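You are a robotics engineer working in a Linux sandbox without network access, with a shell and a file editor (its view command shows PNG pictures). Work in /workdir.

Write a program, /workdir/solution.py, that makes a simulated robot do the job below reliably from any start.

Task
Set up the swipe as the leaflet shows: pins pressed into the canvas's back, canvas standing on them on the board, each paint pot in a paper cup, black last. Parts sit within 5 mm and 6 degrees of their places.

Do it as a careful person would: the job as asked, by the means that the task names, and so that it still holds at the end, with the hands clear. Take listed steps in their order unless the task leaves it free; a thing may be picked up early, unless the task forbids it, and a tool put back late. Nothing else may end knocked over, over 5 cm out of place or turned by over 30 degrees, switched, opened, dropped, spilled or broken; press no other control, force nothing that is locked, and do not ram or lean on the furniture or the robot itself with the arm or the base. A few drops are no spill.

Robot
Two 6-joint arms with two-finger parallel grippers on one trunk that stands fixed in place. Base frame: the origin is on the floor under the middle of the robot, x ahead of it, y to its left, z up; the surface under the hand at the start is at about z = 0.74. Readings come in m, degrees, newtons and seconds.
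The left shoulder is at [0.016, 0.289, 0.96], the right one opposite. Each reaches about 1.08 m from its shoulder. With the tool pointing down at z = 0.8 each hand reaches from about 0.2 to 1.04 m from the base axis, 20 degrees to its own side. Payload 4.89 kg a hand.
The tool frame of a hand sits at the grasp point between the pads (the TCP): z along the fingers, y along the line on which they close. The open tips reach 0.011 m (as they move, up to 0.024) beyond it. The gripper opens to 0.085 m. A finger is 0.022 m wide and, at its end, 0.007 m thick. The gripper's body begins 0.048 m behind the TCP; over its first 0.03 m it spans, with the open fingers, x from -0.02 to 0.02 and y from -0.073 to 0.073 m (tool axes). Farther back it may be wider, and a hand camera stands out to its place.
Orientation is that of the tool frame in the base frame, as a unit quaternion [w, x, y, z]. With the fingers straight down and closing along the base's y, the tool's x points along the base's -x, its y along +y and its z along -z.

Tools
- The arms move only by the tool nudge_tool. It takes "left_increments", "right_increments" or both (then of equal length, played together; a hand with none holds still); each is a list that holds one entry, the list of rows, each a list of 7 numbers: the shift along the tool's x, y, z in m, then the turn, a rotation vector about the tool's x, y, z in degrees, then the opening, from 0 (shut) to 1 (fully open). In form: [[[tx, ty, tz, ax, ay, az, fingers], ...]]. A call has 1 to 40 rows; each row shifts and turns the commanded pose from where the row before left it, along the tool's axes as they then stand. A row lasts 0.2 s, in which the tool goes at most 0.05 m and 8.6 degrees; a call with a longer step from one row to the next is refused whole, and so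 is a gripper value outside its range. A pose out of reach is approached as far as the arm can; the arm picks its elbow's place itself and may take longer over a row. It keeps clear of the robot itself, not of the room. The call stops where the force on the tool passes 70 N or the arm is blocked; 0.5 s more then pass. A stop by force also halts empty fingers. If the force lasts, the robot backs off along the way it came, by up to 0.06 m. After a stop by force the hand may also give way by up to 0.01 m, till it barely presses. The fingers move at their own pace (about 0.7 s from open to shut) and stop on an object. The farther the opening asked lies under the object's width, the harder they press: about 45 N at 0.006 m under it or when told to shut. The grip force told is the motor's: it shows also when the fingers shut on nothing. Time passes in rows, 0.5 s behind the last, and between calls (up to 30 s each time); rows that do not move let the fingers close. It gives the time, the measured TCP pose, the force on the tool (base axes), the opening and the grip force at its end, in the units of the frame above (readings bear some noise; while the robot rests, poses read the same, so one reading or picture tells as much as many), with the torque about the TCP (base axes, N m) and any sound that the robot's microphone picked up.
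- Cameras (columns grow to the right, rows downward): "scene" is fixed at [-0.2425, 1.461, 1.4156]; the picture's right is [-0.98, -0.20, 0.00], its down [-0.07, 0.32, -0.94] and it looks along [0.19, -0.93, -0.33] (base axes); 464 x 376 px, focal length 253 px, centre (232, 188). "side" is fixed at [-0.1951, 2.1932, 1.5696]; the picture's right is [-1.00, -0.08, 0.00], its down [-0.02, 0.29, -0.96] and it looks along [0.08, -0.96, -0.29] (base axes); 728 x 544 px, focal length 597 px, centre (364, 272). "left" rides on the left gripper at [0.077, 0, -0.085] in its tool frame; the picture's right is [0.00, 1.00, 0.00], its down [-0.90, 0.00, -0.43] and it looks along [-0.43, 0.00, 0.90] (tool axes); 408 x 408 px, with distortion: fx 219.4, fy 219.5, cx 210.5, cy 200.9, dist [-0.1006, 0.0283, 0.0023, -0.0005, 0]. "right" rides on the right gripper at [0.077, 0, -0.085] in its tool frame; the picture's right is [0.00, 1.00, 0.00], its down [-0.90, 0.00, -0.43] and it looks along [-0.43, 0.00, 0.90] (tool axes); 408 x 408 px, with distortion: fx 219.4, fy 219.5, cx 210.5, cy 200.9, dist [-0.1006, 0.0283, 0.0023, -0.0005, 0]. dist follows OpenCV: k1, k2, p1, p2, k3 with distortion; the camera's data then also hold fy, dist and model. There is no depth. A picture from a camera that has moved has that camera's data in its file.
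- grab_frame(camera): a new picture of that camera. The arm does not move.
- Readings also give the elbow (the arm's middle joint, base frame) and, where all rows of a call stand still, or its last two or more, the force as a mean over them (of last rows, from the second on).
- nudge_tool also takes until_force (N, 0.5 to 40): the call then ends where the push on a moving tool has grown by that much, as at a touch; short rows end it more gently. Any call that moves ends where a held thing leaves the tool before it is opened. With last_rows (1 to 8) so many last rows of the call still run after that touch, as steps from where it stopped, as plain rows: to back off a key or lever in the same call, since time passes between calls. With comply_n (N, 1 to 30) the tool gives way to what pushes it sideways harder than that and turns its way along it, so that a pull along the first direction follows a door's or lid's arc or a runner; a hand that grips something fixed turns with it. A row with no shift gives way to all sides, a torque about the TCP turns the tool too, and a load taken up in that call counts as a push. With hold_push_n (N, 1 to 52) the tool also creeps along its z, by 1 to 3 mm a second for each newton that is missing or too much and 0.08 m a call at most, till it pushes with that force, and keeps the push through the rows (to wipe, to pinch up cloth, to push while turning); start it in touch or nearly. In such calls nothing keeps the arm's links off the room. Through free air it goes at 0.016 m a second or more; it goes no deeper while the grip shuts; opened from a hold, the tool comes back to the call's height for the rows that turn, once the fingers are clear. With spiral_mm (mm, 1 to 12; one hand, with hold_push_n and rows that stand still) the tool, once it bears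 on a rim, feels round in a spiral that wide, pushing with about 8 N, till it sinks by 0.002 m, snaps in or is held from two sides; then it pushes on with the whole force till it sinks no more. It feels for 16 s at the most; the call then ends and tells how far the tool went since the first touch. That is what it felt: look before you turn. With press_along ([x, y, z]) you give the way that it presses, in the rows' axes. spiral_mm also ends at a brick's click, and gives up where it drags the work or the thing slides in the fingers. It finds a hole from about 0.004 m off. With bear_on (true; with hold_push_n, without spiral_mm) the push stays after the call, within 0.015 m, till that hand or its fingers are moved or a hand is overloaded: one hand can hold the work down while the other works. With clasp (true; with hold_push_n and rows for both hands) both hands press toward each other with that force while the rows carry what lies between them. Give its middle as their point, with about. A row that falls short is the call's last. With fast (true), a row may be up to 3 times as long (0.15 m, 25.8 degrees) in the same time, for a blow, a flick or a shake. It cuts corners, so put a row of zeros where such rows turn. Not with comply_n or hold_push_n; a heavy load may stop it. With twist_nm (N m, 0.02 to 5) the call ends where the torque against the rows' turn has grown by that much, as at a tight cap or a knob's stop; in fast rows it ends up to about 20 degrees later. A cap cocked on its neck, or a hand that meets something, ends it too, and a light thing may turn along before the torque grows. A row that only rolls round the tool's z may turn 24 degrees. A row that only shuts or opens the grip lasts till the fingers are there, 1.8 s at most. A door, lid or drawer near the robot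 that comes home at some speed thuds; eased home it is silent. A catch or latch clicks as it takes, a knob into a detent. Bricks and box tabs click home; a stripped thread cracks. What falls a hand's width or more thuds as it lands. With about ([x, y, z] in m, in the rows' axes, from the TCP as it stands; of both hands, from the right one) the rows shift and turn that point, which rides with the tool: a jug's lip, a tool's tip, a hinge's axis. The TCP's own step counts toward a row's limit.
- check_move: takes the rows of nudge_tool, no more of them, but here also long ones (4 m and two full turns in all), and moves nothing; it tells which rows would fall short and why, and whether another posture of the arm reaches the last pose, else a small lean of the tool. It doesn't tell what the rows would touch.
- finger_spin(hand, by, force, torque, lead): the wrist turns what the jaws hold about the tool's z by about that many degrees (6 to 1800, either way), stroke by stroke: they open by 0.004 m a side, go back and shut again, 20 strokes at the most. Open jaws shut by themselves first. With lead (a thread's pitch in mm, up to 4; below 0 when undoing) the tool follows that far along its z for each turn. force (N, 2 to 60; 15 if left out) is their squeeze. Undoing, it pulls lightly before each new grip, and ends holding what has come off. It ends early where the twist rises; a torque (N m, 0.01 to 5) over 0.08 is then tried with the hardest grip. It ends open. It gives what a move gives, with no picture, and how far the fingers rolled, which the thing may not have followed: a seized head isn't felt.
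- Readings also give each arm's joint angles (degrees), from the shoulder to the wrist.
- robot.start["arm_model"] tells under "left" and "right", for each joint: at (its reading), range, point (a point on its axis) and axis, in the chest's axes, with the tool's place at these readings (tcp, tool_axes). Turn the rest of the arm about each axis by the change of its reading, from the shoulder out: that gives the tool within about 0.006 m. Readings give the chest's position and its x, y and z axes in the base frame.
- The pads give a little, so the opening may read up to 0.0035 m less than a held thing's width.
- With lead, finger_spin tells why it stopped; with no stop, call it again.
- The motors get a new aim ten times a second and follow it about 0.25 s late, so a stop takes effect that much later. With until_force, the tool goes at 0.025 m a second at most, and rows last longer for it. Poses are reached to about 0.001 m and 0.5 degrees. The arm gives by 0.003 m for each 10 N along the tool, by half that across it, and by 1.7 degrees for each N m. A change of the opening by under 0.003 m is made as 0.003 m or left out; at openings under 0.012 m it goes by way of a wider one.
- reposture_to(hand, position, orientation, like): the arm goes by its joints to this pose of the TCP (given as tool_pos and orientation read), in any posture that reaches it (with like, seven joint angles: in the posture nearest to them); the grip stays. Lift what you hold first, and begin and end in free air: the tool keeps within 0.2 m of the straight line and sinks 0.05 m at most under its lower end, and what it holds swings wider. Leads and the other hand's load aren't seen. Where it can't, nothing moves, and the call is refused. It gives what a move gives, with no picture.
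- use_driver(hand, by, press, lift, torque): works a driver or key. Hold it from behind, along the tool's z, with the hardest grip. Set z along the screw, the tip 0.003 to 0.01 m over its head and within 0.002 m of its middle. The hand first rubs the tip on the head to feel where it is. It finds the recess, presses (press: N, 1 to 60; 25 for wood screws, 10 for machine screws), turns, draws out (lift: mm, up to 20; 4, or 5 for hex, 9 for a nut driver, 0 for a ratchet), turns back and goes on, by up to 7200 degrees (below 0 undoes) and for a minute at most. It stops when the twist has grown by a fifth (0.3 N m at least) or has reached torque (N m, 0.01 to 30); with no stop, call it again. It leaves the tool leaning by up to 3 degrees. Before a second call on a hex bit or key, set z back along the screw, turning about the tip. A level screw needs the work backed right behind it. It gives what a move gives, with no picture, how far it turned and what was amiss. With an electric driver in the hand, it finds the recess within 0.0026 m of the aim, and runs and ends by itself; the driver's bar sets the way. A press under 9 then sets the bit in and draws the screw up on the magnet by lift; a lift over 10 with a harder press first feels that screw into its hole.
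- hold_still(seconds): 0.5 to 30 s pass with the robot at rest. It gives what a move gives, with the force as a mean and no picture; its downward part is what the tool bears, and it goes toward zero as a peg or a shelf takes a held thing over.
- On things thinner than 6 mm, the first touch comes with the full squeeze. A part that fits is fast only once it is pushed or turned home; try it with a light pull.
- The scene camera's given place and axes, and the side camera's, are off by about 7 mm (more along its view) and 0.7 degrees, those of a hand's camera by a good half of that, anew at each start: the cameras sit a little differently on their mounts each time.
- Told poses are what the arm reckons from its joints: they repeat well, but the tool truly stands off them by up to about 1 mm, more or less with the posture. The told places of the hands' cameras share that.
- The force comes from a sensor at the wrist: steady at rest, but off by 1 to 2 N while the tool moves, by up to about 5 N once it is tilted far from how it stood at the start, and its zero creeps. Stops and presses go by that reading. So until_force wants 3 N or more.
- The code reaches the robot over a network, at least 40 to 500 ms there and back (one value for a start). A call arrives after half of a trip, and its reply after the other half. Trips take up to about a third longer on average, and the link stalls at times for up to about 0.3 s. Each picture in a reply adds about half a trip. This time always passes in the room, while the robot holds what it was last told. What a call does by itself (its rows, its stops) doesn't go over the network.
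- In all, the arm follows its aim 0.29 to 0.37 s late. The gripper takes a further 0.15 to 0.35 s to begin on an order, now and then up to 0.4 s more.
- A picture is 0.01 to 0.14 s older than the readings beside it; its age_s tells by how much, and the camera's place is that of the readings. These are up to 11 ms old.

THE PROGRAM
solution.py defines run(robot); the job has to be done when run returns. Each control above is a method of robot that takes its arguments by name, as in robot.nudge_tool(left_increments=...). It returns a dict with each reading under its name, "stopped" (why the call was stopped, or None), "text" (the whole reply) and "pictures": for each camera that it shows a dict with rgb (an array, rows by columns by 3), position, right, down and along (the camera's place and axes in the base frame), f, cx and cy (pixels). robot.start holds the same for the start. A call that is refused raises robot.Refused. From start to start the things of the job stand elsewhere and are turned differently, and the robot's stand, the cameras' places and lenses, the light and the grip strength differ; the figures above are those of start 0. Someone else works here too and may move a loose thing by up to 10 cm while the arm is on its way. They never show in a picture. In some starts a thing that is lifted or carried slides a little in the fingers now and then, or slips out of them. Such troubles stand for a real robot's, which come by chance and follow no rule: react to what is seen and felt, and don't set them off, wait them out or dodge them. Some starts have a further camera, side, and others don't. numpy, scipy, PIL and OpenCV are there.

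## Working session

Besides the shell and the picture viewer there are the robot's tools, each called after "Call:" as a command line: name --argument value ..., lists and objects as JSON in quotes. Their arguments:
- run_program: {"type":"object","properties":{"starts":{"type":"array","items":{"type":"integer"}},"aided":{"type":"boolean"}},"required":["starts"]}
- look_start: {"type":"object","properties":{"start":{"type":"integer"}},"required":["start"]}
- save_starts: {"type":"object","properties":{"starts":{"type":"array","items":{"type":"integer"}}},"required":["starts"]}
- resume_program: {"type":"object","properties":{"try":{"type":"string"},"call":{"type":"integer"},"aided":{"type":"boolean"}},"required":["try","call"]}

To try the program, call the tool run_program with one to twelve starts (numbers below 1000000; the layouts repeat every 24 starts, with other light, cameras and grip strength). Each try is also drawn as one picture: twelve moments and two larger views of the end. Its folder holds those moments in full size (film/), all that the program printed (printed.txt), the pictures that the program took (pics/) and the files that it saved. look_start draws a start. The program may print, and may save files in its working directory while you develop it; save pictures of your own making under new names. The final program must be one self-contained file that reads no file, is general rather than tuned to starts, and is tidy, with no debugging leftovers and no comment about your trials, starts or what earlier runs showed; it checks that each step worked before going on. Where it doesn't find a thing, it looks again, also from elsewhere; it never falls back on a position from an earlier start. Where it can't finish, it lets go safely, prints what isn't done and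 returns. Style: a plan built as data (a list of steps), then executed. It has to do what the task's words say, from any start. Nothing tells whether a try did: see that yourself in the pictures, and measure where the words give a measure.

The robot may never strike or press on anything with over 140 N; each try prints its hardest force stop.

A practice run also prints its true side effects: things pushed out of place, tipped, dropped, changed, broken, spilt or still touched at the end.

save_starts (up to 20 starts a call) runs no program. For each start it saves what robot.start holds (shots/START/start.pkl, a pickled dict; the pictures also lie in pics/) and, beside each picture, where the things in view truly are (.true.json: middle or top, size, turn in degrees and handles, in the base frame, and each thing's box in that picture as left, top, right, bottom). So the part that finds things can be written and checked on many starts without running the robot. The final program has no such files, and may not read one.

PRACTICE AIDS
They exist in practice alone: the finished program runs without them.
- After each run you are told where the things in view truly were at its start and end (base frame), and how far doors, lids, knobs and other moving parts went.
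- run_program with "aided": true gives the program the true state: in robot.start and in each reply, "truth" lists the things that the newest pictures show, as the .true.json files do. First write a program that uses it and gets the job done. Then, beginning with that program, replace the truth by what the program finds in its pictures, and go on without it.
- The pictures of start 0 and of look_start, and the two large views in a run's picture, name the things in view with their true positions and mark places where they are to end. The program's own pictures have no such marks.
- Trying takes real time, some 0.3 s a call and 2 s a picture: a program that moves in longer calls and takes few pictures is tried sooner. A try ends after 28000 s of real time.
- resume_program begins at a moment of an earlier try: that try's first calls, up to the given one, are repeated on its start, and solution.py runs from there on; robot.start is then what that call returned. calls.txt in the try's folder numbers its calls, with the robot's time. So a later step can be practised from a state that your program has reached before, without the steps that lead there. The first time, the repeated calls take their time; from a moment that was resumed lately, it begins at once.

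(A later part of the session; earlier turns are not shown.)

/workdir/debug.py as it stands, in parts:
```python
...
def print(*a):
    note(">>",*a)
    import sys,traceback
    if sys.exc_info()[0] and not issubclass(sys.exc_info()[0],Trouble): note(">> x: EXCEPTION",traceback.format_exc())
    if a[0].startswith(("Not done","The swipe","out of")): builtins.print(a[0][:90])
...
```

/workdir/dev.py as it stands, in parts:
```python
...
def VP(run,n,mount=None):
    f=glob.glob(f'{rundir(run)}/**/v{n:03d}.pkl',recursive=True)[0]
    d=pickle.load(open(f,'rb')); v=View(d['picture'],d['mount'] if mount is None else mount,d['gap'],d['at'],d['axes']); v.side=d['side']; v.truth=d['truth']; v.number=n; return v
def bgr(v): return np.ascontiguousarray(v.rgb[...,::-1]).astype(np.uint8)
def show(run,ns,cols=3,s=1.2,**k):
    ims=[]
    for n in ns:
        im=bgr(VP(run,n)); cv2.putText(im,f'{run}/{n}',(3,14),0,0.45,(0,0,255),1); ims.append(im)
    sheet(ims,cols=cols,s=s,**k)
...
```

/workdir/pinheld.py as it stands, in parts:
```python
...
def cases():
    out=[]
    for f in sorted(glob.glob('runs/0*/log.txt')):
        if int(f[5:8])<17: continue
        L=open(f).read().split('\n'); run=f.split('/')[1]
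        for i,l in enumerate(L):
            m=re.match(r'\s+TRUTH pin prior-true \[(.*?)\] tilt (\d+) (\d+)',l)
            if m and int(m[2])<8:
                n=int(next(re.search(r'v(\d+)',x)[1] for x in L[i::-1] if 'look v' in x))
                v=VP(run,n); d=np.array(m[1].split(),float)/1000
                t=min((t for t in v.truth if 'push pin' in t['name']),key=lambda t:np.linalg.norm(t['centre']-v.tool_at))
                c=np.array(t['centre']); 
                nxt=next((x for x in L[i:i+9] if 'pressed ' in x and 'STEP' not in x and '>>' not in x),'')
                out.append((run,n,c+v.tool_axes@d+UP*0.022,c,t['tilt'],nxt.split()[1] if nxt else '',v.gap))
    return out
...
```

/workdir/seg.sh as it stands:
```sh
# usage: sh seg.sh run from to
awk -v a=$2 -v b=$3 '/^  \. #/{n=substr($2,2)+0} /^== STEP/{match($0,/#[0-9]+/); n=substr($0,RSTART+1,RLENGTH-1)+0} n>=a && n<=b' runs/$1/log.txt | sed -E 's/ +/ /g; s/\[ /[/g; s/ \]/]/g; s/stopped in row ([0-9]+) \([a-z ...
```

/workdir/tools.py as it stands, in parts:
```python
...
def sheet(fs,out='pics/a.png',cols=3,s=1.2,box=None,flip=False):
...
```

```bash
cd /workdir; sh seg.sh 027_start47 24 45 140 | grep -v "holes"; echo; sh seg.sh 027_start43 24 36 140 | grep -v holes; python - <<'E'
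from dev import *
for run in ('027_start47','027_start43'):
  for n in range(11,18):
    v=VP(run,n); print(run,n,[(t['name'][-5:],t['centre'],t['tilt'],t['yaw']) for t in v.truth if 'block' in t['name'] or 'push pin' in t['name'] and t['centre'][2]>0.758])
ims=[]
for run,ns in (('027_start47',(12,13,14,15)),('027_start43',(12,13,14,15))):
    for n in ns: im=bgr(VP(run,n)); cv2.putText(im,f'{run}/{n}',(3,14),0,0.45,(0,0,255),1); ims.append(im)
sheet(ims,cols=4,s=0.75)
E
```

```text
 . #25 76.7 l [0.8626 0.3461 0.9245] e[-0.5 0.3 0.3] F[0.3 0.1 0.9] g0.0853 0.0 
 look v012 left
 plan pin [0.8466 0.3464 0.7917] [-0. -0. -1.] 0.9
 ('left', 0.038, 2.3, 35) None
 . #27 82.5 l [0.8392 0.3442 0.8458] e[-0.4 0.3 0.1] F[-0.1 0.5 1.8] g0.0381 0.0 
 look v013 left
 hover pin [-0.4997 0.4258 0.] 8.521511314599317e-30 0.81 0.77
 . #29 86.2 l [0.8392 0.3439 0.8057] e[-0.4 0. 0.2] F[-0.6 -0.4 1.8] g0.0381 0.0 
 . #30 88.4 l [0.8392 0.3441 0.8059] e[-0.4 0.2 0.4] F[-0.9 0.9 1.7] g0.0201 22.9 
 . #31 91.8 l [0.9253 0.1855 0.8319] e[-1.2 0.4 -0.3] F[-1.2 0. 0.5] g0.0201 22.9 
 look v014 left
 tight [-0.2874 0.1695 -0.5219] 0.72 0.82 0.0201 22.9
 TRUTH pin prior-true [0.7 0.3 1.1] tilt 0 3 seen-true [0. 0.7 0.9] 1
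 hole None [0.9334 0.1878 0.793]
 . #33 98.0 l [0.7978 0.1984 0.9698] e[-1. 0.6 -0.3] F[-1.8 -0.1 -0.8] g0.0197 23.5 
 look v015 left
 . #35 102.0 l [0.9308 0.1957 0.8335] e[-1.4 0.8 1.7] F[-1.1 1.9 6.2] g0.0201 24.1 
 look v016 left
 tight [0.6384 0.1938 0.5051] 0.61 0.76 0.0201 24.1
 TRUTH pin prior-true [-4.2 -0.5 3.1] tilt 0 20 seen-true [-1.1 0.1 1.7] 8
 hole None [0.9342 0.1881 0.793]
 . #37 106.2 l [0.799 0.1983 0.9696] e[-0.6 0.3 -0.5] F[0.5 1.2 -1.6] g0.0197 23.5 
 look v017 left
 . #39 111.4 l [0.9268 0.1935 0.837] e[-0.3 1.5 5.5] F[-4.5 3.2 10.6] g0.0197 23.4 
 look v018 left
 tight [-0.2153 -0.4843 -0.1407] 0.45 0.61 0.0197 23.4
 TRUTH pin prior-true [3.8 2.2 -5.6] tilt 0 13 seen-true [3.7 1.4 -5.9] 1
 hole None [0.9351 0.1883 0.793]
>> pin 1 pressed into the canvas: the pin has slid in the fingers
 look v019 left
 tight [0.0277 -0.4955 -0.1596] 0.44 0.6 0.0197 23.4
 TRUTH pin prior-true [3.8 2.2 -5.6] tilt 0 13 seen-true [3.8 1.3 -5.8] 1
 . #42 116.0 l [0.9424 0.4391 0.8399] e[-0.9 0.4 -0.1] F[-1.1 1.4 0.6] g0.0197 23.3 
 look v020 left
 tight [-0.2908 -0.4221 -0.1488] 0.49 0.61 0.0197 23.3
 TRUTH pin prior-true [4.2 1.4 -5.8] tilt 0 14 seen-true [3.7 0.8 -5.7] 1
 . #44 118.8 l [0.9428 0.4391 0.8152] e[-0.5 0.4 75.2] F[-1.8 1.7 2.8] g0.0197 23.1 @7 the force on the too
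 . #45 120.4 l [0.9429 0.4391 0.8153] e[0.1 0. 0.1] F[-0.8 1. 2.] g0.0309 0.1 

 . #25 81.6 l [0.7612 0.3998 0.8832] e[0.1 0.9 -0.7] F[-0.1 0.5 -1.] g0.085 0.0 
 look v012 left
 plan pin [0.7493 0.3984 0.7502] [-0.9961 0.015 0.0872] 0.78
 ('left', 0.038, 9.9, 50) (4.7, 'left', (0,), 0, array([0.7022, 0.4746, 0.7502]), array([-0.511 , -0.8551, 0.0872]))
 . #27 87.7 l [0.7467 0.3994 0.8048] e[0.4 0.9 -0.6] F[-0.4 0.1 -0.4] g0.0378 0.0 
 look v013 left
 hover pin [0.261 -0.108 0.] 0.5965586704452377 0.85 0.77
 . #29 90.2 l [0.7469 0.3982 0.8053] e[0.8 0.8 -0.6] F[0.1 0.3 0.2] g0.0378 0.1 
 . #30 93.4 l [0.7462 0.3982 0.7654] e[0.1 0.8 -0.6] F[-0.4 0.4 0.] g0.0378 0.0 
 . #31 95.8 l [0.7462 0.3982 0.7654] e[0.1 0.8 -0.6] F[-0.8 0.2 -0.3] g0.0195 22.1 
 . #32 98.7 l [0.712 0.4543 0.8051] e[11.5 -17.5 14.7] F[-0.4 0.2 -0.3] g0.0117 0.1 @10 the held thing left
 look v014 left
 tight [-0.2858 0.1425 -0.2367] 0.49 0.32 0.0117 0.1
 TRUTH pin prior-true [26.8 1.5 -39.9] tilt 95 95 gone [0.719, 0.459, 0.752]
>> pin 1 pressed into the canvas: the pin has slipped out
 . #34 101.7 l [0.7118 0.4542 0.8451] e[-0.2 -0.1 0.] F[-0.1 0.3 -0.2] g0.0117 0.0 
 . #35 107.5 l [0.8653 0.2378 0.9701] e[0. 0.1 -0.] F[0. 0.3 -0.7] g0.085 0.1 
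 look v015 left
== STEP pin 1 pressed into the canvas #36 real 198 cpu 9
027_start47 11 [('h pin', [0.846, 0.347, 0.77], 3, -107.0), ('block', [0.797, 0.35, 0.75], 0, -90.0)]
027_start47 12 [('h pin', [0.846, 0.347, 0.77], 3, -107.0), ('block', [0.797, 0.35, 0.75], 0, -90.0)]
027_start47 13 [('h pin', [0.846, 0.347, 0.77], 3, -107.0), ('block', [0.797, 0.35, 0.75], 0, -90.0)]
027_start47 14 [('h pin', [0.932, 0.188, 0.797], 3, -110.0), ('block', [0.883, 0.187, 0.775], 2, -84.0)]
027_start47 15 [('h pin', [0.795, 0.208, 0.933], 20, 151.0), ('block', [0.805, 0.258, 0.906], 11, 168.0)]
027_start47 16 [('h pin', [0.932, 0.194, 0.798], 20, 153.0), ('block', [0.936, 0.246, 0.773], 2, 179.0)]
027_start47 17 [('h pin', [0.796, 0.21, 0.932], 25, 153.0), ('block', [0.801, 0.26, 0.899], 15, 170.0)]
027_start43 11 [('h pin', [0.926, 0.386, 0.77], 0, -17.0), ('block', [0.861, 0.406, 0.75], 0, -107.0)]
027_start43 12 [('h pin', [0.926, 0.386, 0.77], 0, -17.0), ('block', [0.861, 0.406, 0.75], 0, -107.0)]
027_start43 13 [('h pin', [0.926, 0.386, 0.77], 0, -17.0), ('block', [0.861, 0.406, 0.75], 0, -107.0)]
027_start43 14 [('h pin', [0.926, 0.386, 0.77], 0, -17.0), ('block', [0.861, 0.406, 0.75], 0, -107.0)]
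027_start43 15 [('h pin', [0.926, 0.386, 0.77], 0, -17.0), ('block', [0.861, 0.406, 0.75], 0, -107.0)]
027_start43 16 [('h pin', [0.926, 0.386, 0.77], 0, -17.0), ('block', [0.861, 0.406, 0.75], 0, -107.0)]
027_start43 17 [('h pin', [0.926, 0.386, 0.77], 0, -17.0), ('block', [0.861, 0.406, 0.75], 0, -107.0)]
```

View /workdir/pics/a.png

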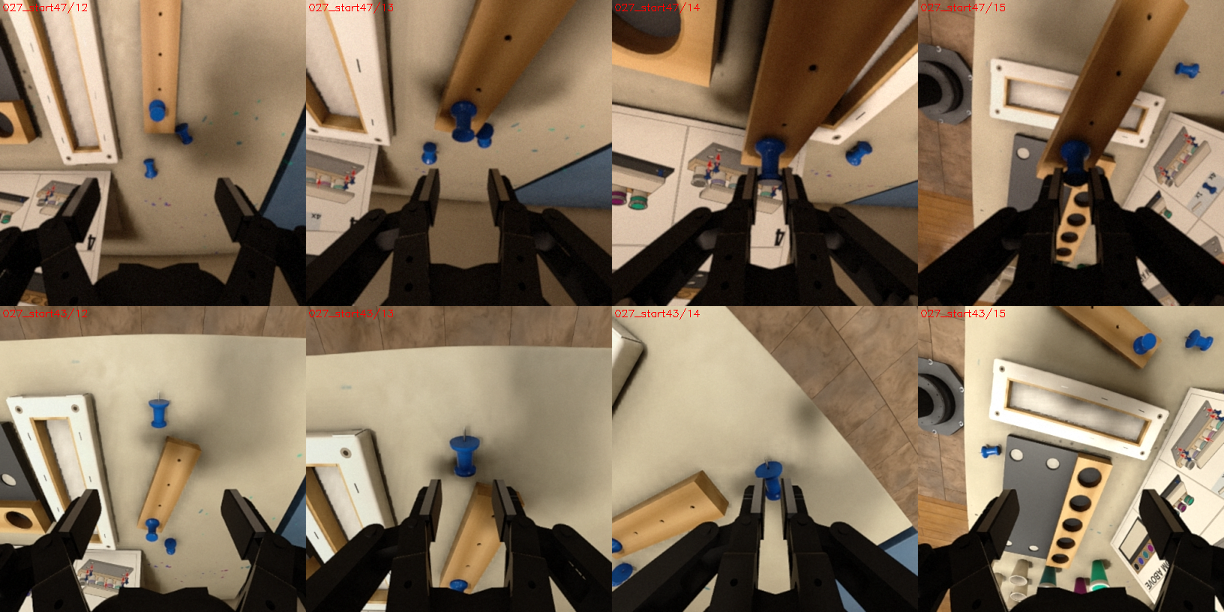

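```bash
cd /workdir && wc -l src/*.py debug.py && cat src/a_geometry.py src/b_arms.py
```

```text
   146 src/a_geometry.py
   197 src/b_arms.py
   310 src/c_vision.py
   290 src/d_things.py
   178 src/e_scene.py
   155 src/f_planner.py
   665 src/g_steps.py
    45 src/h_plan.py
    80 debug.py
  2066 total
"""Sets up a paint swipe: pins into the canvas, canvas onto the board, cups into the rack, pots into the cups."""
import copy
import itertools
from collections import Counter
from contextlib import suppress
from dataclasses import dataclass, replace
from functools import cached_property, partial

import cv2
import numpy as np
from scipy.ndimage import gaussian_filter, gaussian_filter1d
from scipy.optimize import least_squares
from scipy.spatial.transform import Rotation

# ---------------------------------------------------------------- the kit (metres; heights are in the base frame)

TABLE = 0.74

CANVAS_HALF, CANVAS_THICK, CANVAS_BAR = np.array([0.1525, 0.051]), 0.022, 0.03
CANVAS_BOX, CANVAS_BACK = np.append(CANVAS_HALF, CANVAS_THICK / 2), TABLE + CANVAS_THICK
CORNERS = np.array([[-1, -1], [-1, 1], [1, -1], [1, 1]])
HOLES = CORNERS * [0.1385, 0.037]

# The board's frame lies amid its four spots; x runs along it and y points to the rack.
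WELLS = np.array([[0.068 * k, 0.114] for k in range(-2, 3)])
SPOT_RADIUS, WELL_RADIUS = 0.012, 0.0237
SPOT_FLOOR, BOARD_TOP, WELL_EDGE, RACK_TOP, WELL_FLOOR = TABLE + np.array([0.0135, 0.016, 0.032, 0.034, 0.012])
LEAFLET_ORDER = ("green", "magenta", "teal", "violet", "black")

BLOCK_BOX, BLOCK_TOP = np.array([0.09, 0.024, 0.0105]), TABLE + 0.021

# Outlines as distances from the top and radii; a pin's needle goes on from its body to the full length.
OUTLINES = {
    "pin": np.array([[0, 9.2], [0.8, 9.8], [4, 9.8], [6.7, 6.3], [22.7, 7], [29.2, 12.6], [30.7, 12.6]]) / 1000,
    "cup": np.array([[0, 26.5], [1.3, 26.6], [2.6, 25.3], [55, 19.3]]) / 1000,
    "pot": np.array([[0, 29], [8, 29], [9, 27], [76, 16.5]]) / 1000,
}
# The height of the middle and the slope of the axis of a thing that lies on its side, and of a pin whose needle rests on an edge.
LYING, PROPPED = {"pin": (0.0115, 5.0), "cup": (0.0228, -7.7), "pot": (0.0232, -10.4)}, (0.0147, 20.5)
PIN_BODY, PIN_LENGTH = 0.031, 0.044
CANVAS_FACE = SPOT_FLOOR + PIN_BODY + CANVAS_THICK

CUP_HIGH, CUP_RIM, ASKEW_HEIGHT = 0.055, 0.0255, WELL_FLOOR + 0.036
POT_HIGH, LID_DISC = 0.076, 0.0203

# The heights of the things' tops in their places, and how far they must be lifted to pass over the others.
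SEATED = {"pin": CANVAS_BACK + PIN_BODY, "cup": WELL_FLOOR + CUP_HIGH, "pot": WELL_FLOOR + 0.005 + POT_HIGH}
RISES = {"pin": 0.05, "cup": 0.08, "pot": 0.08}

UP = np.array([0.0, 0.0, 1.0])
FINGERS_DOWN = np.diag([-1.0, 1.0, -1.0])


class Trouble(Exception):
    """Something didn't work out; the step is to be tried again."""


class Slip(Trouble):
    """A move ended because the fingers lost the feel of what they held."""


# ---------------------------------------------------------------- geometry

def unit(v):
    v = np.asarray(v, float)
    return v / np.linalg.norm(v, axis=-1, keepdims=True)


def rot(axis, deg):
    """Rotation matrices about the axis "x", "y" or "z"."""
    i = "xyz".index(axis)
    j, k = (i + 1) % 3, (i + 2) % 3
    angle = np.radians(deg)
    matrix = np.zeros(np.shape(angle) + (3, 3))
    matrix[..., i, i] = 1
    matrix[..., j, j] = matrix[..., k, k] = np.cos(angle)
    matrix[..., k, j], matrix[..., j, k] = np.sin(angle), -np.sin(angle)
    return matrix


def turn_of(matrix):
    """Rotation vector of a matrix, in degrees."""
    return np.degrees(Rotation.from_matrix(matrix).as_rotvec())


def turn_by(vector):
    return Rotation.from_rotvec(np.radians(vector)).as_matrix()


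def turn_onto(a, b):
    """The shortest rotation that takes one direction to another."""
    return turn_by(unit(np.cross(a, b) + [1e-12, 0, 0]) * angle_between(a, b))


def angle_between(a, b):
    return float(np.degrees(np.arctan2(np.linalg.norm(np.cross(a, b)), np.dot(a, b))))


def heading(deg, rise=0.0):
    return (rot("z", deg) @ rot("y", -rise))[..., 0]


def bearing(v):
    return float(np.degrees(np.arctan2(v[1], v[0])))


def wrap(deg, period=360):
    return (deg + period / 2) % period - period / 2


def at_height(xy, z):
    xy = np.asarray(xy, float)[..., :2]
    return np.concatenate([xy, np.full(xy.shape[:-1] + (1,), z)], -1)


def apart(a, b):
    """Distance in the table's plane."""
    return np.linalg.norm(np.asarray(a)[..., :2] - np.asarray(b)[..., :2], axis=-1)


def placed(frame, local):
    """Points of a flat frame (x, y, yaw) in the base frame."""
    return np.asarray(local, float) @ rot("z", frame[2])[:2, :2].T + frame[:2]


def fit_frame(local, seen):
    """The flat frame that takes the local points nearest to the seen ones."""
    local, seen = np.asarray(local, float), np.asarray(seen, float)[:, :2]
    a, b = local - local.mean(0), seen - seen.mean(0)
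    yaw = bearing([np.sum(a * b), np.sum(a[:, 0] * b[:, 1] - a[:, 1] * b[:, 0])])
    return np.array([*(seen.mean(0) - rot("z", yaw)[:2, :2] @ local.mean(0)), yaw])


def facing(yaw, lean=0.0):
    """Tool pointing down, leaned toward the bearing yaw; the camera rides on the side away from that bearing."""
    return rot("z", yaw) @ rot("y", -np.asarray(lean, float)) @ FINGERS_DOWN


def spokes(count):
    return heading(np.arange(count) * 360 / count)


def lattice(*axes):
    """All combinations of the given values, as rows."""
    return np.array(list(itertools.product(*axes)), float)


# ---------------------------------------------------------------- arms

SHOULDER = np.array([0.06, 0.42, 0.96])
MIRROR = {"left": np.array([1.0, 1.0, 1.0]), "right": np.array([1.0, -1.0, 1.0])}
UPPER_ARM, FOREARM, WRIST_SIDE, WRIST_OUT, TOOL_LENGTH = 0.425, 0.392, 0.134, 0.1, 0.242
JOINT_RANGE = np.array([[-100, 100], [-40, 105], [10, 155], [0, 268], [25, 155], [-171, 171]])
FULL_GAP = 0.085
OVERHEAD = TABLE + 0.115
CAMERA_AT = np.array([0.0768, 0.0, -0.085])


def joints_for(side, at, axes):
    """Joint angles for tool poses, with the elbow up; not a number where a pose is out of reach."""
    flip = MIRROR[side]
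    axes = axes * flip * flip[:, None]
    wrist = at * flip - TOOL_LENGTH * axes[..., 2] - SHOULDER
    radius = np.hypot(wrist[..., 0], wrist[..., 1])
    with np.errstate(invalid="ignore"):
        pan = np.arctan2(wrist[..., 1], wrist[..., 0]) + np.arcsin(WRIST_SIDE / radius)
        local = rot("z", -np.degrees(pan)) @ axes @ FINGERS_DOWN
        pitch = np.arctan2(local[..., 0, 2], local[..., 2, 2])
        out = np.sqrt(radius ** 2 - WRIST_SIDE ** 2) - WRIST_OUT * np.cos(pitch)
        up = wrist[..., 2] + WRIST_OUT * np.sin(pitch)
        elbow = np.arccos((out ** 2 + up ** 2 - UPPER_ARM ** 2 - FOREARM ** 2) / (2 * UPPER_ARM * FOREARM))
    lift = np.arctan2(out, up) - np.arctan2(FOREARM * np.sin(elbow), UPPER_ARM + FOREARM * np.cos(elbow))
    swing = np.arccos(np.clip(local[..., 1, 2], -1, 1))
    roll = np.arctan2(local[..., 1, 0], local[..., 1, 1])
    return np.degrees(np.stack([-pan, lift, elbow, lift + elbow - pitch, swing, roll], -1))


def axes_for(side, joints):
    """The tool's axes at these joint angles."""
    pan, lift, elbow, bend, swing, roll = np.moveaxis(joints, -1, 0)
    axes = rot("z", -pan) @ rot("y", lift + elbow - bend) @ rot("x", swing - 90) @ rot("z", roll) @ FINGERS_DOWN
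    return axes * MIRROR[side] * MIRROR[side][:, None]


def ease(side, at, axes):
    """Degrees that the joint nearest to its limit has left at tool poses; negative where the arm can't take them."""
    joints = joints_for(side, at, axes)
    room = np.minimum(joints - JOINT_RANGE[:, 0], JOINT_RANGE[:, 1] - joints).min(-1)
    folded = 275 - joints[..., 3] - np.maximum(np.abs(joints[..., 4] - 90) - 25, 0)
    return np.nan_to_num(np.minimum(room, folded), nan=-99.0)


def tip_reach(gap):
    """How far the fingertips stand beyond the TCP."""
    return np.sqrt(0.0575 ** 2 - (gap / 2 - 0.0055) ** 2) - 0.0336


def hand_points(gap):
    """Points on the skin of the fingers, the gripper and the camera, in the tool's frame."""
    inner, tip = gap / 2, tip_reach(gap)
    finger = [lattice([-0.011, -0.0055, 0, 0.0055, 0.011], [inner, inner + 0.008], tip - np.array([0, 0.008, 0.016])),
              lattice([-0.0135, 0, 0.0135], [inner + 0.013], [tip - 0.022]),
              lattice([-0.0135, 0, 0.0135], [inner + 0.022], [tip - 0.034]),
              lattice([-0.02, 0, 0.02], [inner + 0.013, inner + 0.031], [tip - 0.047]),
              lattice([-0.02, 0.02], [0.03, 0.05, 0.07], [-0.06, -0.085])]
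    body = [at_height(0.045 * spokes(12), z) for z in (-0.068, -0.11, -0.15)]
    wrist = [at_height(0.06 * spokes(12), z) for z in (-0.19, -0.24, -0.29)]
    camera = CAMERA_AT + lattice(*[[-0.02, 0, 0.02]] * 3)
    return np.vstack([*finger, np.vstack(finger) * [1, -1, 1], *body, *wrist, camera])


class Hand:
    """One arm, with the pose that it was last told, what it carries and what is known of its camera's mount."""

    def __init__(self, robot, side):
        self.robot, self.side, self.reply = robot, side, robot.start
        self.at, self.axes = self.measured()
        self.opening = min(self.gap, FULL_GAP)
        self.load = np.zeros((0, 3))
        self.mount = np.zeros(6)

    def measured(self):
        w, x, y, z = self.reply[self.side + "_orientation"]
        return np.array(self.reply[self.side + "_tool_pos"], float), Rotation.from_quat([x, y, z, w]).as_matrix()

    @property
    def gap(self):
        return float(self.reply[self.side + "_finger_gap"])

    @property
    def squeeze(self):
        return float(self.reply[self.side + "_gripper_force"])

    @property
    def force(self):
        return np.array(self.reply[self.side + "_contact_force"], float)

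    def play(self, poses, pace=0.04, still=2, **options):
        """Goes straight from pose to pose (None pauses); tells why the move was stopped, if it was."""
        rest = [0.0] * 6 + [float(np.clip(self.opening / FULL_GAP, 0, 1))]
        rows, at, axes = [], self.at, self.axes
        for pose in poses:
            if pose is None:
                rows.append((rest, at, axes))
                continue
            shift, turn = pose[0] - at, turn_of(axes.T @ pose[1])
            count = int(max(np.linalg.norm(shift) / pace, np.linalg.norm(turn) / 8)) + 1
            for _ in range(count):
                row = [*map(float, axes.T @ shift / count), *map(float, turn / count), rest[6]]
                at, axes = at + shift / count, axes @ turn_by(turn / count)
                rows.append((row, at, axes))
        rows += [(rest, at, axes)] * still
        for first in range(0, len(rows), 40):
            part = rows[first:first + 40]
            self.reply = self.robot.nudge_tool(**{self.side + "_increments": [[row for row, _, _ in part]]}, **options)
            self.at, self.axes = part[-1][1:]
            trace(self)
            if self.reply["stopped"] or np.linalg.norm(self.measured()[0] - self.at) > 0.02:
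                self.at, self.axes = self.measured()
                return self.reply["stopped"] or "fell short"
        return None

    def go(self, at, axes=None, pace=0.04):
        self.follow([(np.asarray(at, float), self.axes if axes is None else axes)], pace)

    def follow(self, poses, pace=0.04):
        stopped = self.play(poses, pace)
        if stopped:
            raise (Slip if "left the tool" in stopped else Trouble)(f"the {self.side} arm didn't get through: {stopped}")

    def shift(self, by, pace=0.04):
        self.go(self.at + by, pace=pace)

    def arrive(self, at, axes, within=0.0006):
        """Goes to a near pose, making up for how far the arm stands off what it is told."""
        for _ in range(3):
            now, turned = self.measured()
            if np.linalg.norm(at - now) < within and np.linalg.norm(turn_of(axes @ turned.T)) < 0.6:
                break
            self.go(self.at + at - now, axes @ turned.T @ self.axes, 0.01)

    def feel(self, by, force, pace=0.005):
        """Goes on till the push has grown by a force; tells whether it met something."""
        return self.play([(self.at + by, self.axes)], pace, until_force=force) is not None

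    def sink_to(self, z):
        """Goes down by feel, after a touch once more to a little above the height; tells whether it got there."""
        return any(not self.feel(UP * (aim - self.measured()[0][2]), 5) or self.measured()[0][2] < aim + 0.002 for aim in (z, z + 0.0012))

    def fingers(self, gap):
        """Opens or shuts the fingers, going on where a soft thing has made them halt."""
        self.opening = gap
        if self.play([], still=1) and abs(self.gap - gap) > 0.002:
            self.play([], still=1)

    def press(self, force, still=3, **options):
        """Presses straight down; tells whether something snapped home."""
        self.play([], still=still, hold_push_n=force, press_along=[*map(float, -UP @ self.axes)], **options)
        self.at, self.axes = self.measured()
        return "snap" in self.reply["text"]

    def travel(self, at, axes, floor, upright=False):
        """Goes up till hand and load are above the floor's height, across, and down to a pose."""
        start, goal = joints_for(self.side, self.at, self.axes), joints_for(self.side, at, axes)
        if np.isnan(goal).any():
            raise Trouble(f"the {self.side} arm can't reach {np.round(at, 3)}")
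        if np.isnan(start).any():
            start = np.delete(self.reply[self.side + "_joint angles"], 2)
        count = int(max(np.abs(goal - start).max() / 6, np.linalg.norm(at - self.at) / 0.035)) + 1
        shares = np.linspace(0, 1, count + 1)
        turns = axes_for(self.side, start + shares[:, None] * (goal - start))
        places = self.at + shares[:, None] * (at - self.at)
        if upright:
            spins = turns @ self.axes.T
            yaws = np.degrees(np.arctan2(spins[:, 1, 0] - spins[:, 0, 1], spins[:, 0, 0] + spins[:, 1, 1]))
            level = rot("z", yaws) @ self.axes
            if (ease(self.side, places, level) > 0).all():
                turns = level
        lowest = (turns[:, 2] @ np.vstack([hand_points(self.opening), self.load]).T).min(1)
        places[:, 2] = np.maximum(places[:, 2], floor - lowest)
        for _ in range(15):
            short = np.nan_to_num(joints_for(self.side, places, turns)[:, 2]) < JOINT_RANGE[2, 0]
            places[short, :2] += 0.004 * unit((SHOULDER * MIRROR[self.side] - places[short])[:, :2])
        poses = list(zip(places, turns))
        rise = [None] * 2 * int(places[0, 2] > self.at[2] + 0.005)
        sink = [None] * 2 * int(places[-1, 2] > at[2] + 0.005)
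        self.follow(poses[:1] + rise + poses[1:] + sink + [(at, axes)])

    def look(self):
        picture = self.robot.grab_frame(camera=self.side)["pictures"][self.side]
        return View(picture, self.mount, self.gap, *self.measured())

    def peer(self, target, distance, yaw=0.0, lean=0.0):
        """Takes a picture of a point from about the given side, leaning the hand outward as far as its reach needs."""
        outward = rot("z", bearing(target - SHOULDER * MIRROR[self.side]))
        axes = outward @ rot("y", -np.arange(0.0, 60, 4)) @ outward.T @ facing(yaw, lean)
        places = target - axes @ (CAMERA_AT + distance * heading(180, 80))
        fits = np.flatnonzero(ease(self.side, places, axes) > 10)
        if not len(fits):
            raise Trouble(f"the {self.side} camera can't be brought to {np.round(target, 2)}")
        self.travel(places[fits[0]], axes[fits[0]], OVERHEAD)
        return self.look()
```

```bash
cd /workdir && cat src/h_plan.py debug.py build.sh troubles.sh seg.sh
```

```text
# ---------------------------------------------------------------- the plan

@dataclass
class Step:
    """What is to be so, the actions that do it and then look at the result, and the test whether it is so."""
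    name: str
    actions: list
    done: object
    tries: int = 8


def make_plan(job):
    scene = job.scene
    plan = [Step(f"{hand.side} camera tuned on the board", [partial(job.tune_camera, hand)], partial(job.tuned.count, hand), 3)
            for hand in (job.right, job.left)]
    plan += [Step(f"pin {n} pressed into the canvas", [job.press_pin, job.look_at_holes], lambda n=n: scene.holes.count("pin") >= n)
             for n in range(1, len(HOLES) + 1)]
    plan += [Step("pins pushed home", [job.push_pin_home], lambda: all(job.fast))]
    plan += [Step("canvas standing on the board", [job.stand_canvas, job.look_at_canvas], lambda: job.canvas_placed)]
    plan += [Step(f"cup {k + 1} in the rack", [partial(job.fill_well, "cup", k), partial(job.look_at_well, k)],
                  lambda k=k: scene.wells[k] in ("cup", "pot")) for k in range(len(WELLS))]
    plan += [Step(f"{colour} pot in its cup", [partial(job.fill_well, "pot", k), partial(job.look_at_well, k)],
                  lambda k=k: scene.wells[k] == "pot") for k, colour in enumerate(LEAFLET_ORDER)]
    return plan + [Step("set-up looked over", [job.review], lambda: job.reviewed), Step("hands clear", [job.clear_hands], job.hands_clear)]


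def run(robot):
    job = Job(robot)
    plan, tries = make_plan(job), Counter()
    while step := next((step for step in plan if not step.done()), None):
        if tries[step.name] == step.tries:
            job.give_up()
            print("Not done:", "; ".join(step.name for step in plan if not step.done()))
            return
        tries[step.name] += 1
        checkpoint(job, step)
        for action in step.actions:
            try:
                action()
            except (Trouble, robot.Refused, ValueError, IndexError) as trouble:
                print(f"{step.name}: {trouble}")
                job.recover()
    print("The swipe is set up.")


import pickle, builtins, time as _time, os as _os, base64 as _b64
np.set_printoptions(precision=4,suppress=True,linewidth=200,legacy='1.25')
_log=open('log.txt','w',buffering=1)
def note(*a): builtins.print(*a,file=_log)
def print(*a):
    note(">>",*a)
    import sys,traceback
    if sys.exc_info()[0] and not issubclass(sys.exc_info()[0],Trouble): note(">> x: EXCEPTION",traceback.format_exc())
    if a[0].startswith(("Not done","The swipe","out of")): builtins.print(a[0][:90])
_calls=[0]; _t0=_time.time(); RESUME=None; SKIP=None; DEADLINE=1e18
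_drop=[]
class _Counting:
    def __init__(self,robot): self._r=robot; self.start=robot.start; self.Refused=robot.Refused
    def __getattr__(self,name):
        f=getattr(self._r,name)
        def call(**k):
            _calls[0]+=1
            if _drop and name=='nudge_tool':
                rows=[v for n,v in k.items() if n.endswith('increments')][0][0]
                n=min(_drop.pop(),len(rows)-4); note('   DROP at row',n,'of',len(rows))
                rows[n:]=[r[:6]+[min(r[6]+0.2,1)] for r in rows[n:]]
            return f(**k)
        return call
class _Late(Exception): pass
def trace(h):
    if _time.time()>DEADLINE: raise _Late()
    p,R=h.measured(); L=h.reply
    extra=[l for l in L['text'].split('\n') if not l.startswith(('left','right','chest','time_s','truth','stopped')) and l.strip()]
    note(f"  . #{_calls[0]} {L['time_s']:.1f} {h.side[0]} {p} e{np.round((p-h.at)*1000,1)} F{h.force} g{h.gap} {h.squeeze} {(L['stopped'] or '')[:50]}",*[e[:150] for e in extra])
_n=[0]
def truth_note(view,thing,seen):
    ts=[t for t in (view.truth or []) if thing.kind in t['name'] and thing.colour in t['name']]
    if ts:
        ref=lambda x: x.at+x.axis*{'pin':0.022,'cup':0.0275,'pot':0.038}[x.kind]
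        t=min(ts,key=lambda t:np.linalg.norm(ref(thing)-t['centre']))
        note('   TRUTH',thing.kind,'prior-true',np.round((ref(thing)-t['centre'])@view.tool_axes*1000,1),'tilt',round(angle_between(thing.axis,-UP)),t.get('tilt'),
             *(['seen-true',np.round((ref(seen)-t['centre'])@view.tool_axes*1000,1),round(angle_between(seen.axis,-UP))] if seen else ['gone',t['centre']]))
def _saved_look(self):
    r=self.robot.grab_frame(camera=self.side); pic=r['pictures'][self.side]; _n[0]+=1
    v=View(pic,self.mount,self.gap,*self.measured())
    pickle.dump(dict(picture=pic,mount=self.mount.copy(),gap=v.gap,at=v.tool_at,axes=v.tool_axes,side=self.side,truth=r.get('truth')),open(f'v{_n[0]:03d}.pkl','wb'))
    note(f'  look v{_n[0]:03d} {self.side}')
    v.number=_n[0]; v.truth=r.get('truth')
    return v
Hand.look=_saved_look
def checkpoint(job,step):
    note(f'== STEP {step.name} #{_calls[0]} real {_time.time()-_t0:.0f} cpu {_time.process_time():.0f}')
    sc=dict(vars(job.scene)); sc['loose']=[vars(t) for t in sc['loose']]; sc['misses']=[]
    st=dict(calls=_calls[0],n=_n[0],scene=sc,tuned=[h.side for h in job.tuned],extra=dict(fast=job.fast,canvas_placed=job.canvas_placed,lost=job.lost,wary=job.wary),grip={h.side:g for h,g in job.canvas_grip.items()},
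            hands=[{k:({a:b for a,b in v.items() if a not in('pictures','truth','arm_model')} if k=='reply' else v) for k,v in vars(h).items() if k!='robot'} for h in job.hands])
    pickle.dump(st,open(f's{_calls[0]:03d}.pkl','wb'))
_init=Job.__init__
def _job_init(self,robot):
    robot=_Counting(robot)
    if RESUME:
        st=pickle.loads(_b64.b64decode(RESUME)); robot.start=st['hands'][0]['reply']
    _init(self,robot)
    note('cwd',_os.getcwd())
    if RESUME:
        _calls[0]=st['calls']; _n[0]=st['n']
        for h,d in zip(self.hands,st['hands']): vars(h).update(d)
        by={h.side:h for h in self.hands}
        vars(self.scene).update(st['scene']); self.scene.loose=[Thing(**t) for t in st['scene']['loose']]
        vars(self).update(st['extra']); self.tuned+=[by[s] for s in st['tuned']]; self.canvas_grip.update({by[s]:g for s,g in st['grip'].items()})
Job.__init__=_job_init
_plan=make_plan
def make_plan(job):
    plan=_plan(job)
    return [s for s in plan if not (SKIP and SKIP(job,s.name))]
_run=run
def run(robot):
    try: _run(robot)
    except _Late: print('out of real time')

_STARTS=[0.5488,0.5822,0.6467,0.5281,0.5869,0.6192,0.5441,0.5509,0.7038,0.5317,0.7072,0.556,0.6152,0.6411,0.6572,0.548,0.6126,0.5714,0.5331,0.5133,0.6522,0.5353,0.5335,0.522]
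def which(job):
    x=round(job.left.robot.start['left_tool_pos'][0],4)
    return _STARTS.index(x) if x in _STARTS else -1
cd /workdir; cat src/*.py debug.py ${1:-/dev/null} > solution.py; python -c "import ast;ast.parse(open('solution.py').read())"
for s in "$@"; do echo "--- $s"; awk '/^  \. #/{n=$2} /^== STEP/{st=$3" "$4} /^>>/{ if ($0 !~ /The swipe/) { sub(/^>> [^:]*: /,""); sub(/the commanded pose.*/,""); printf " [%s %s: %s]", st, n, substr($0,1,70)}} END{print ""}' runs/$s/log.txt; done
# usage: sh seg.sh run from to
awk -v a=$2 -v b=$3 '/^  \. #/{n=substr($2,2)+0} /^== STEP/{match($0,/#[0-9]+/); n=substr($0,RSTART+1,RLENGTH-1)+0} n>=a && n<=b' runs/$1/log.txt | sed -E 's/ +/ /g; s/\[ /[/g; s/ \]/]/g; s/stopped in row ([0-9]+) \([a-z]+ hand\):/@\1/; s/; the commanded pose.*//' | cut -c1-${4:-150}
```

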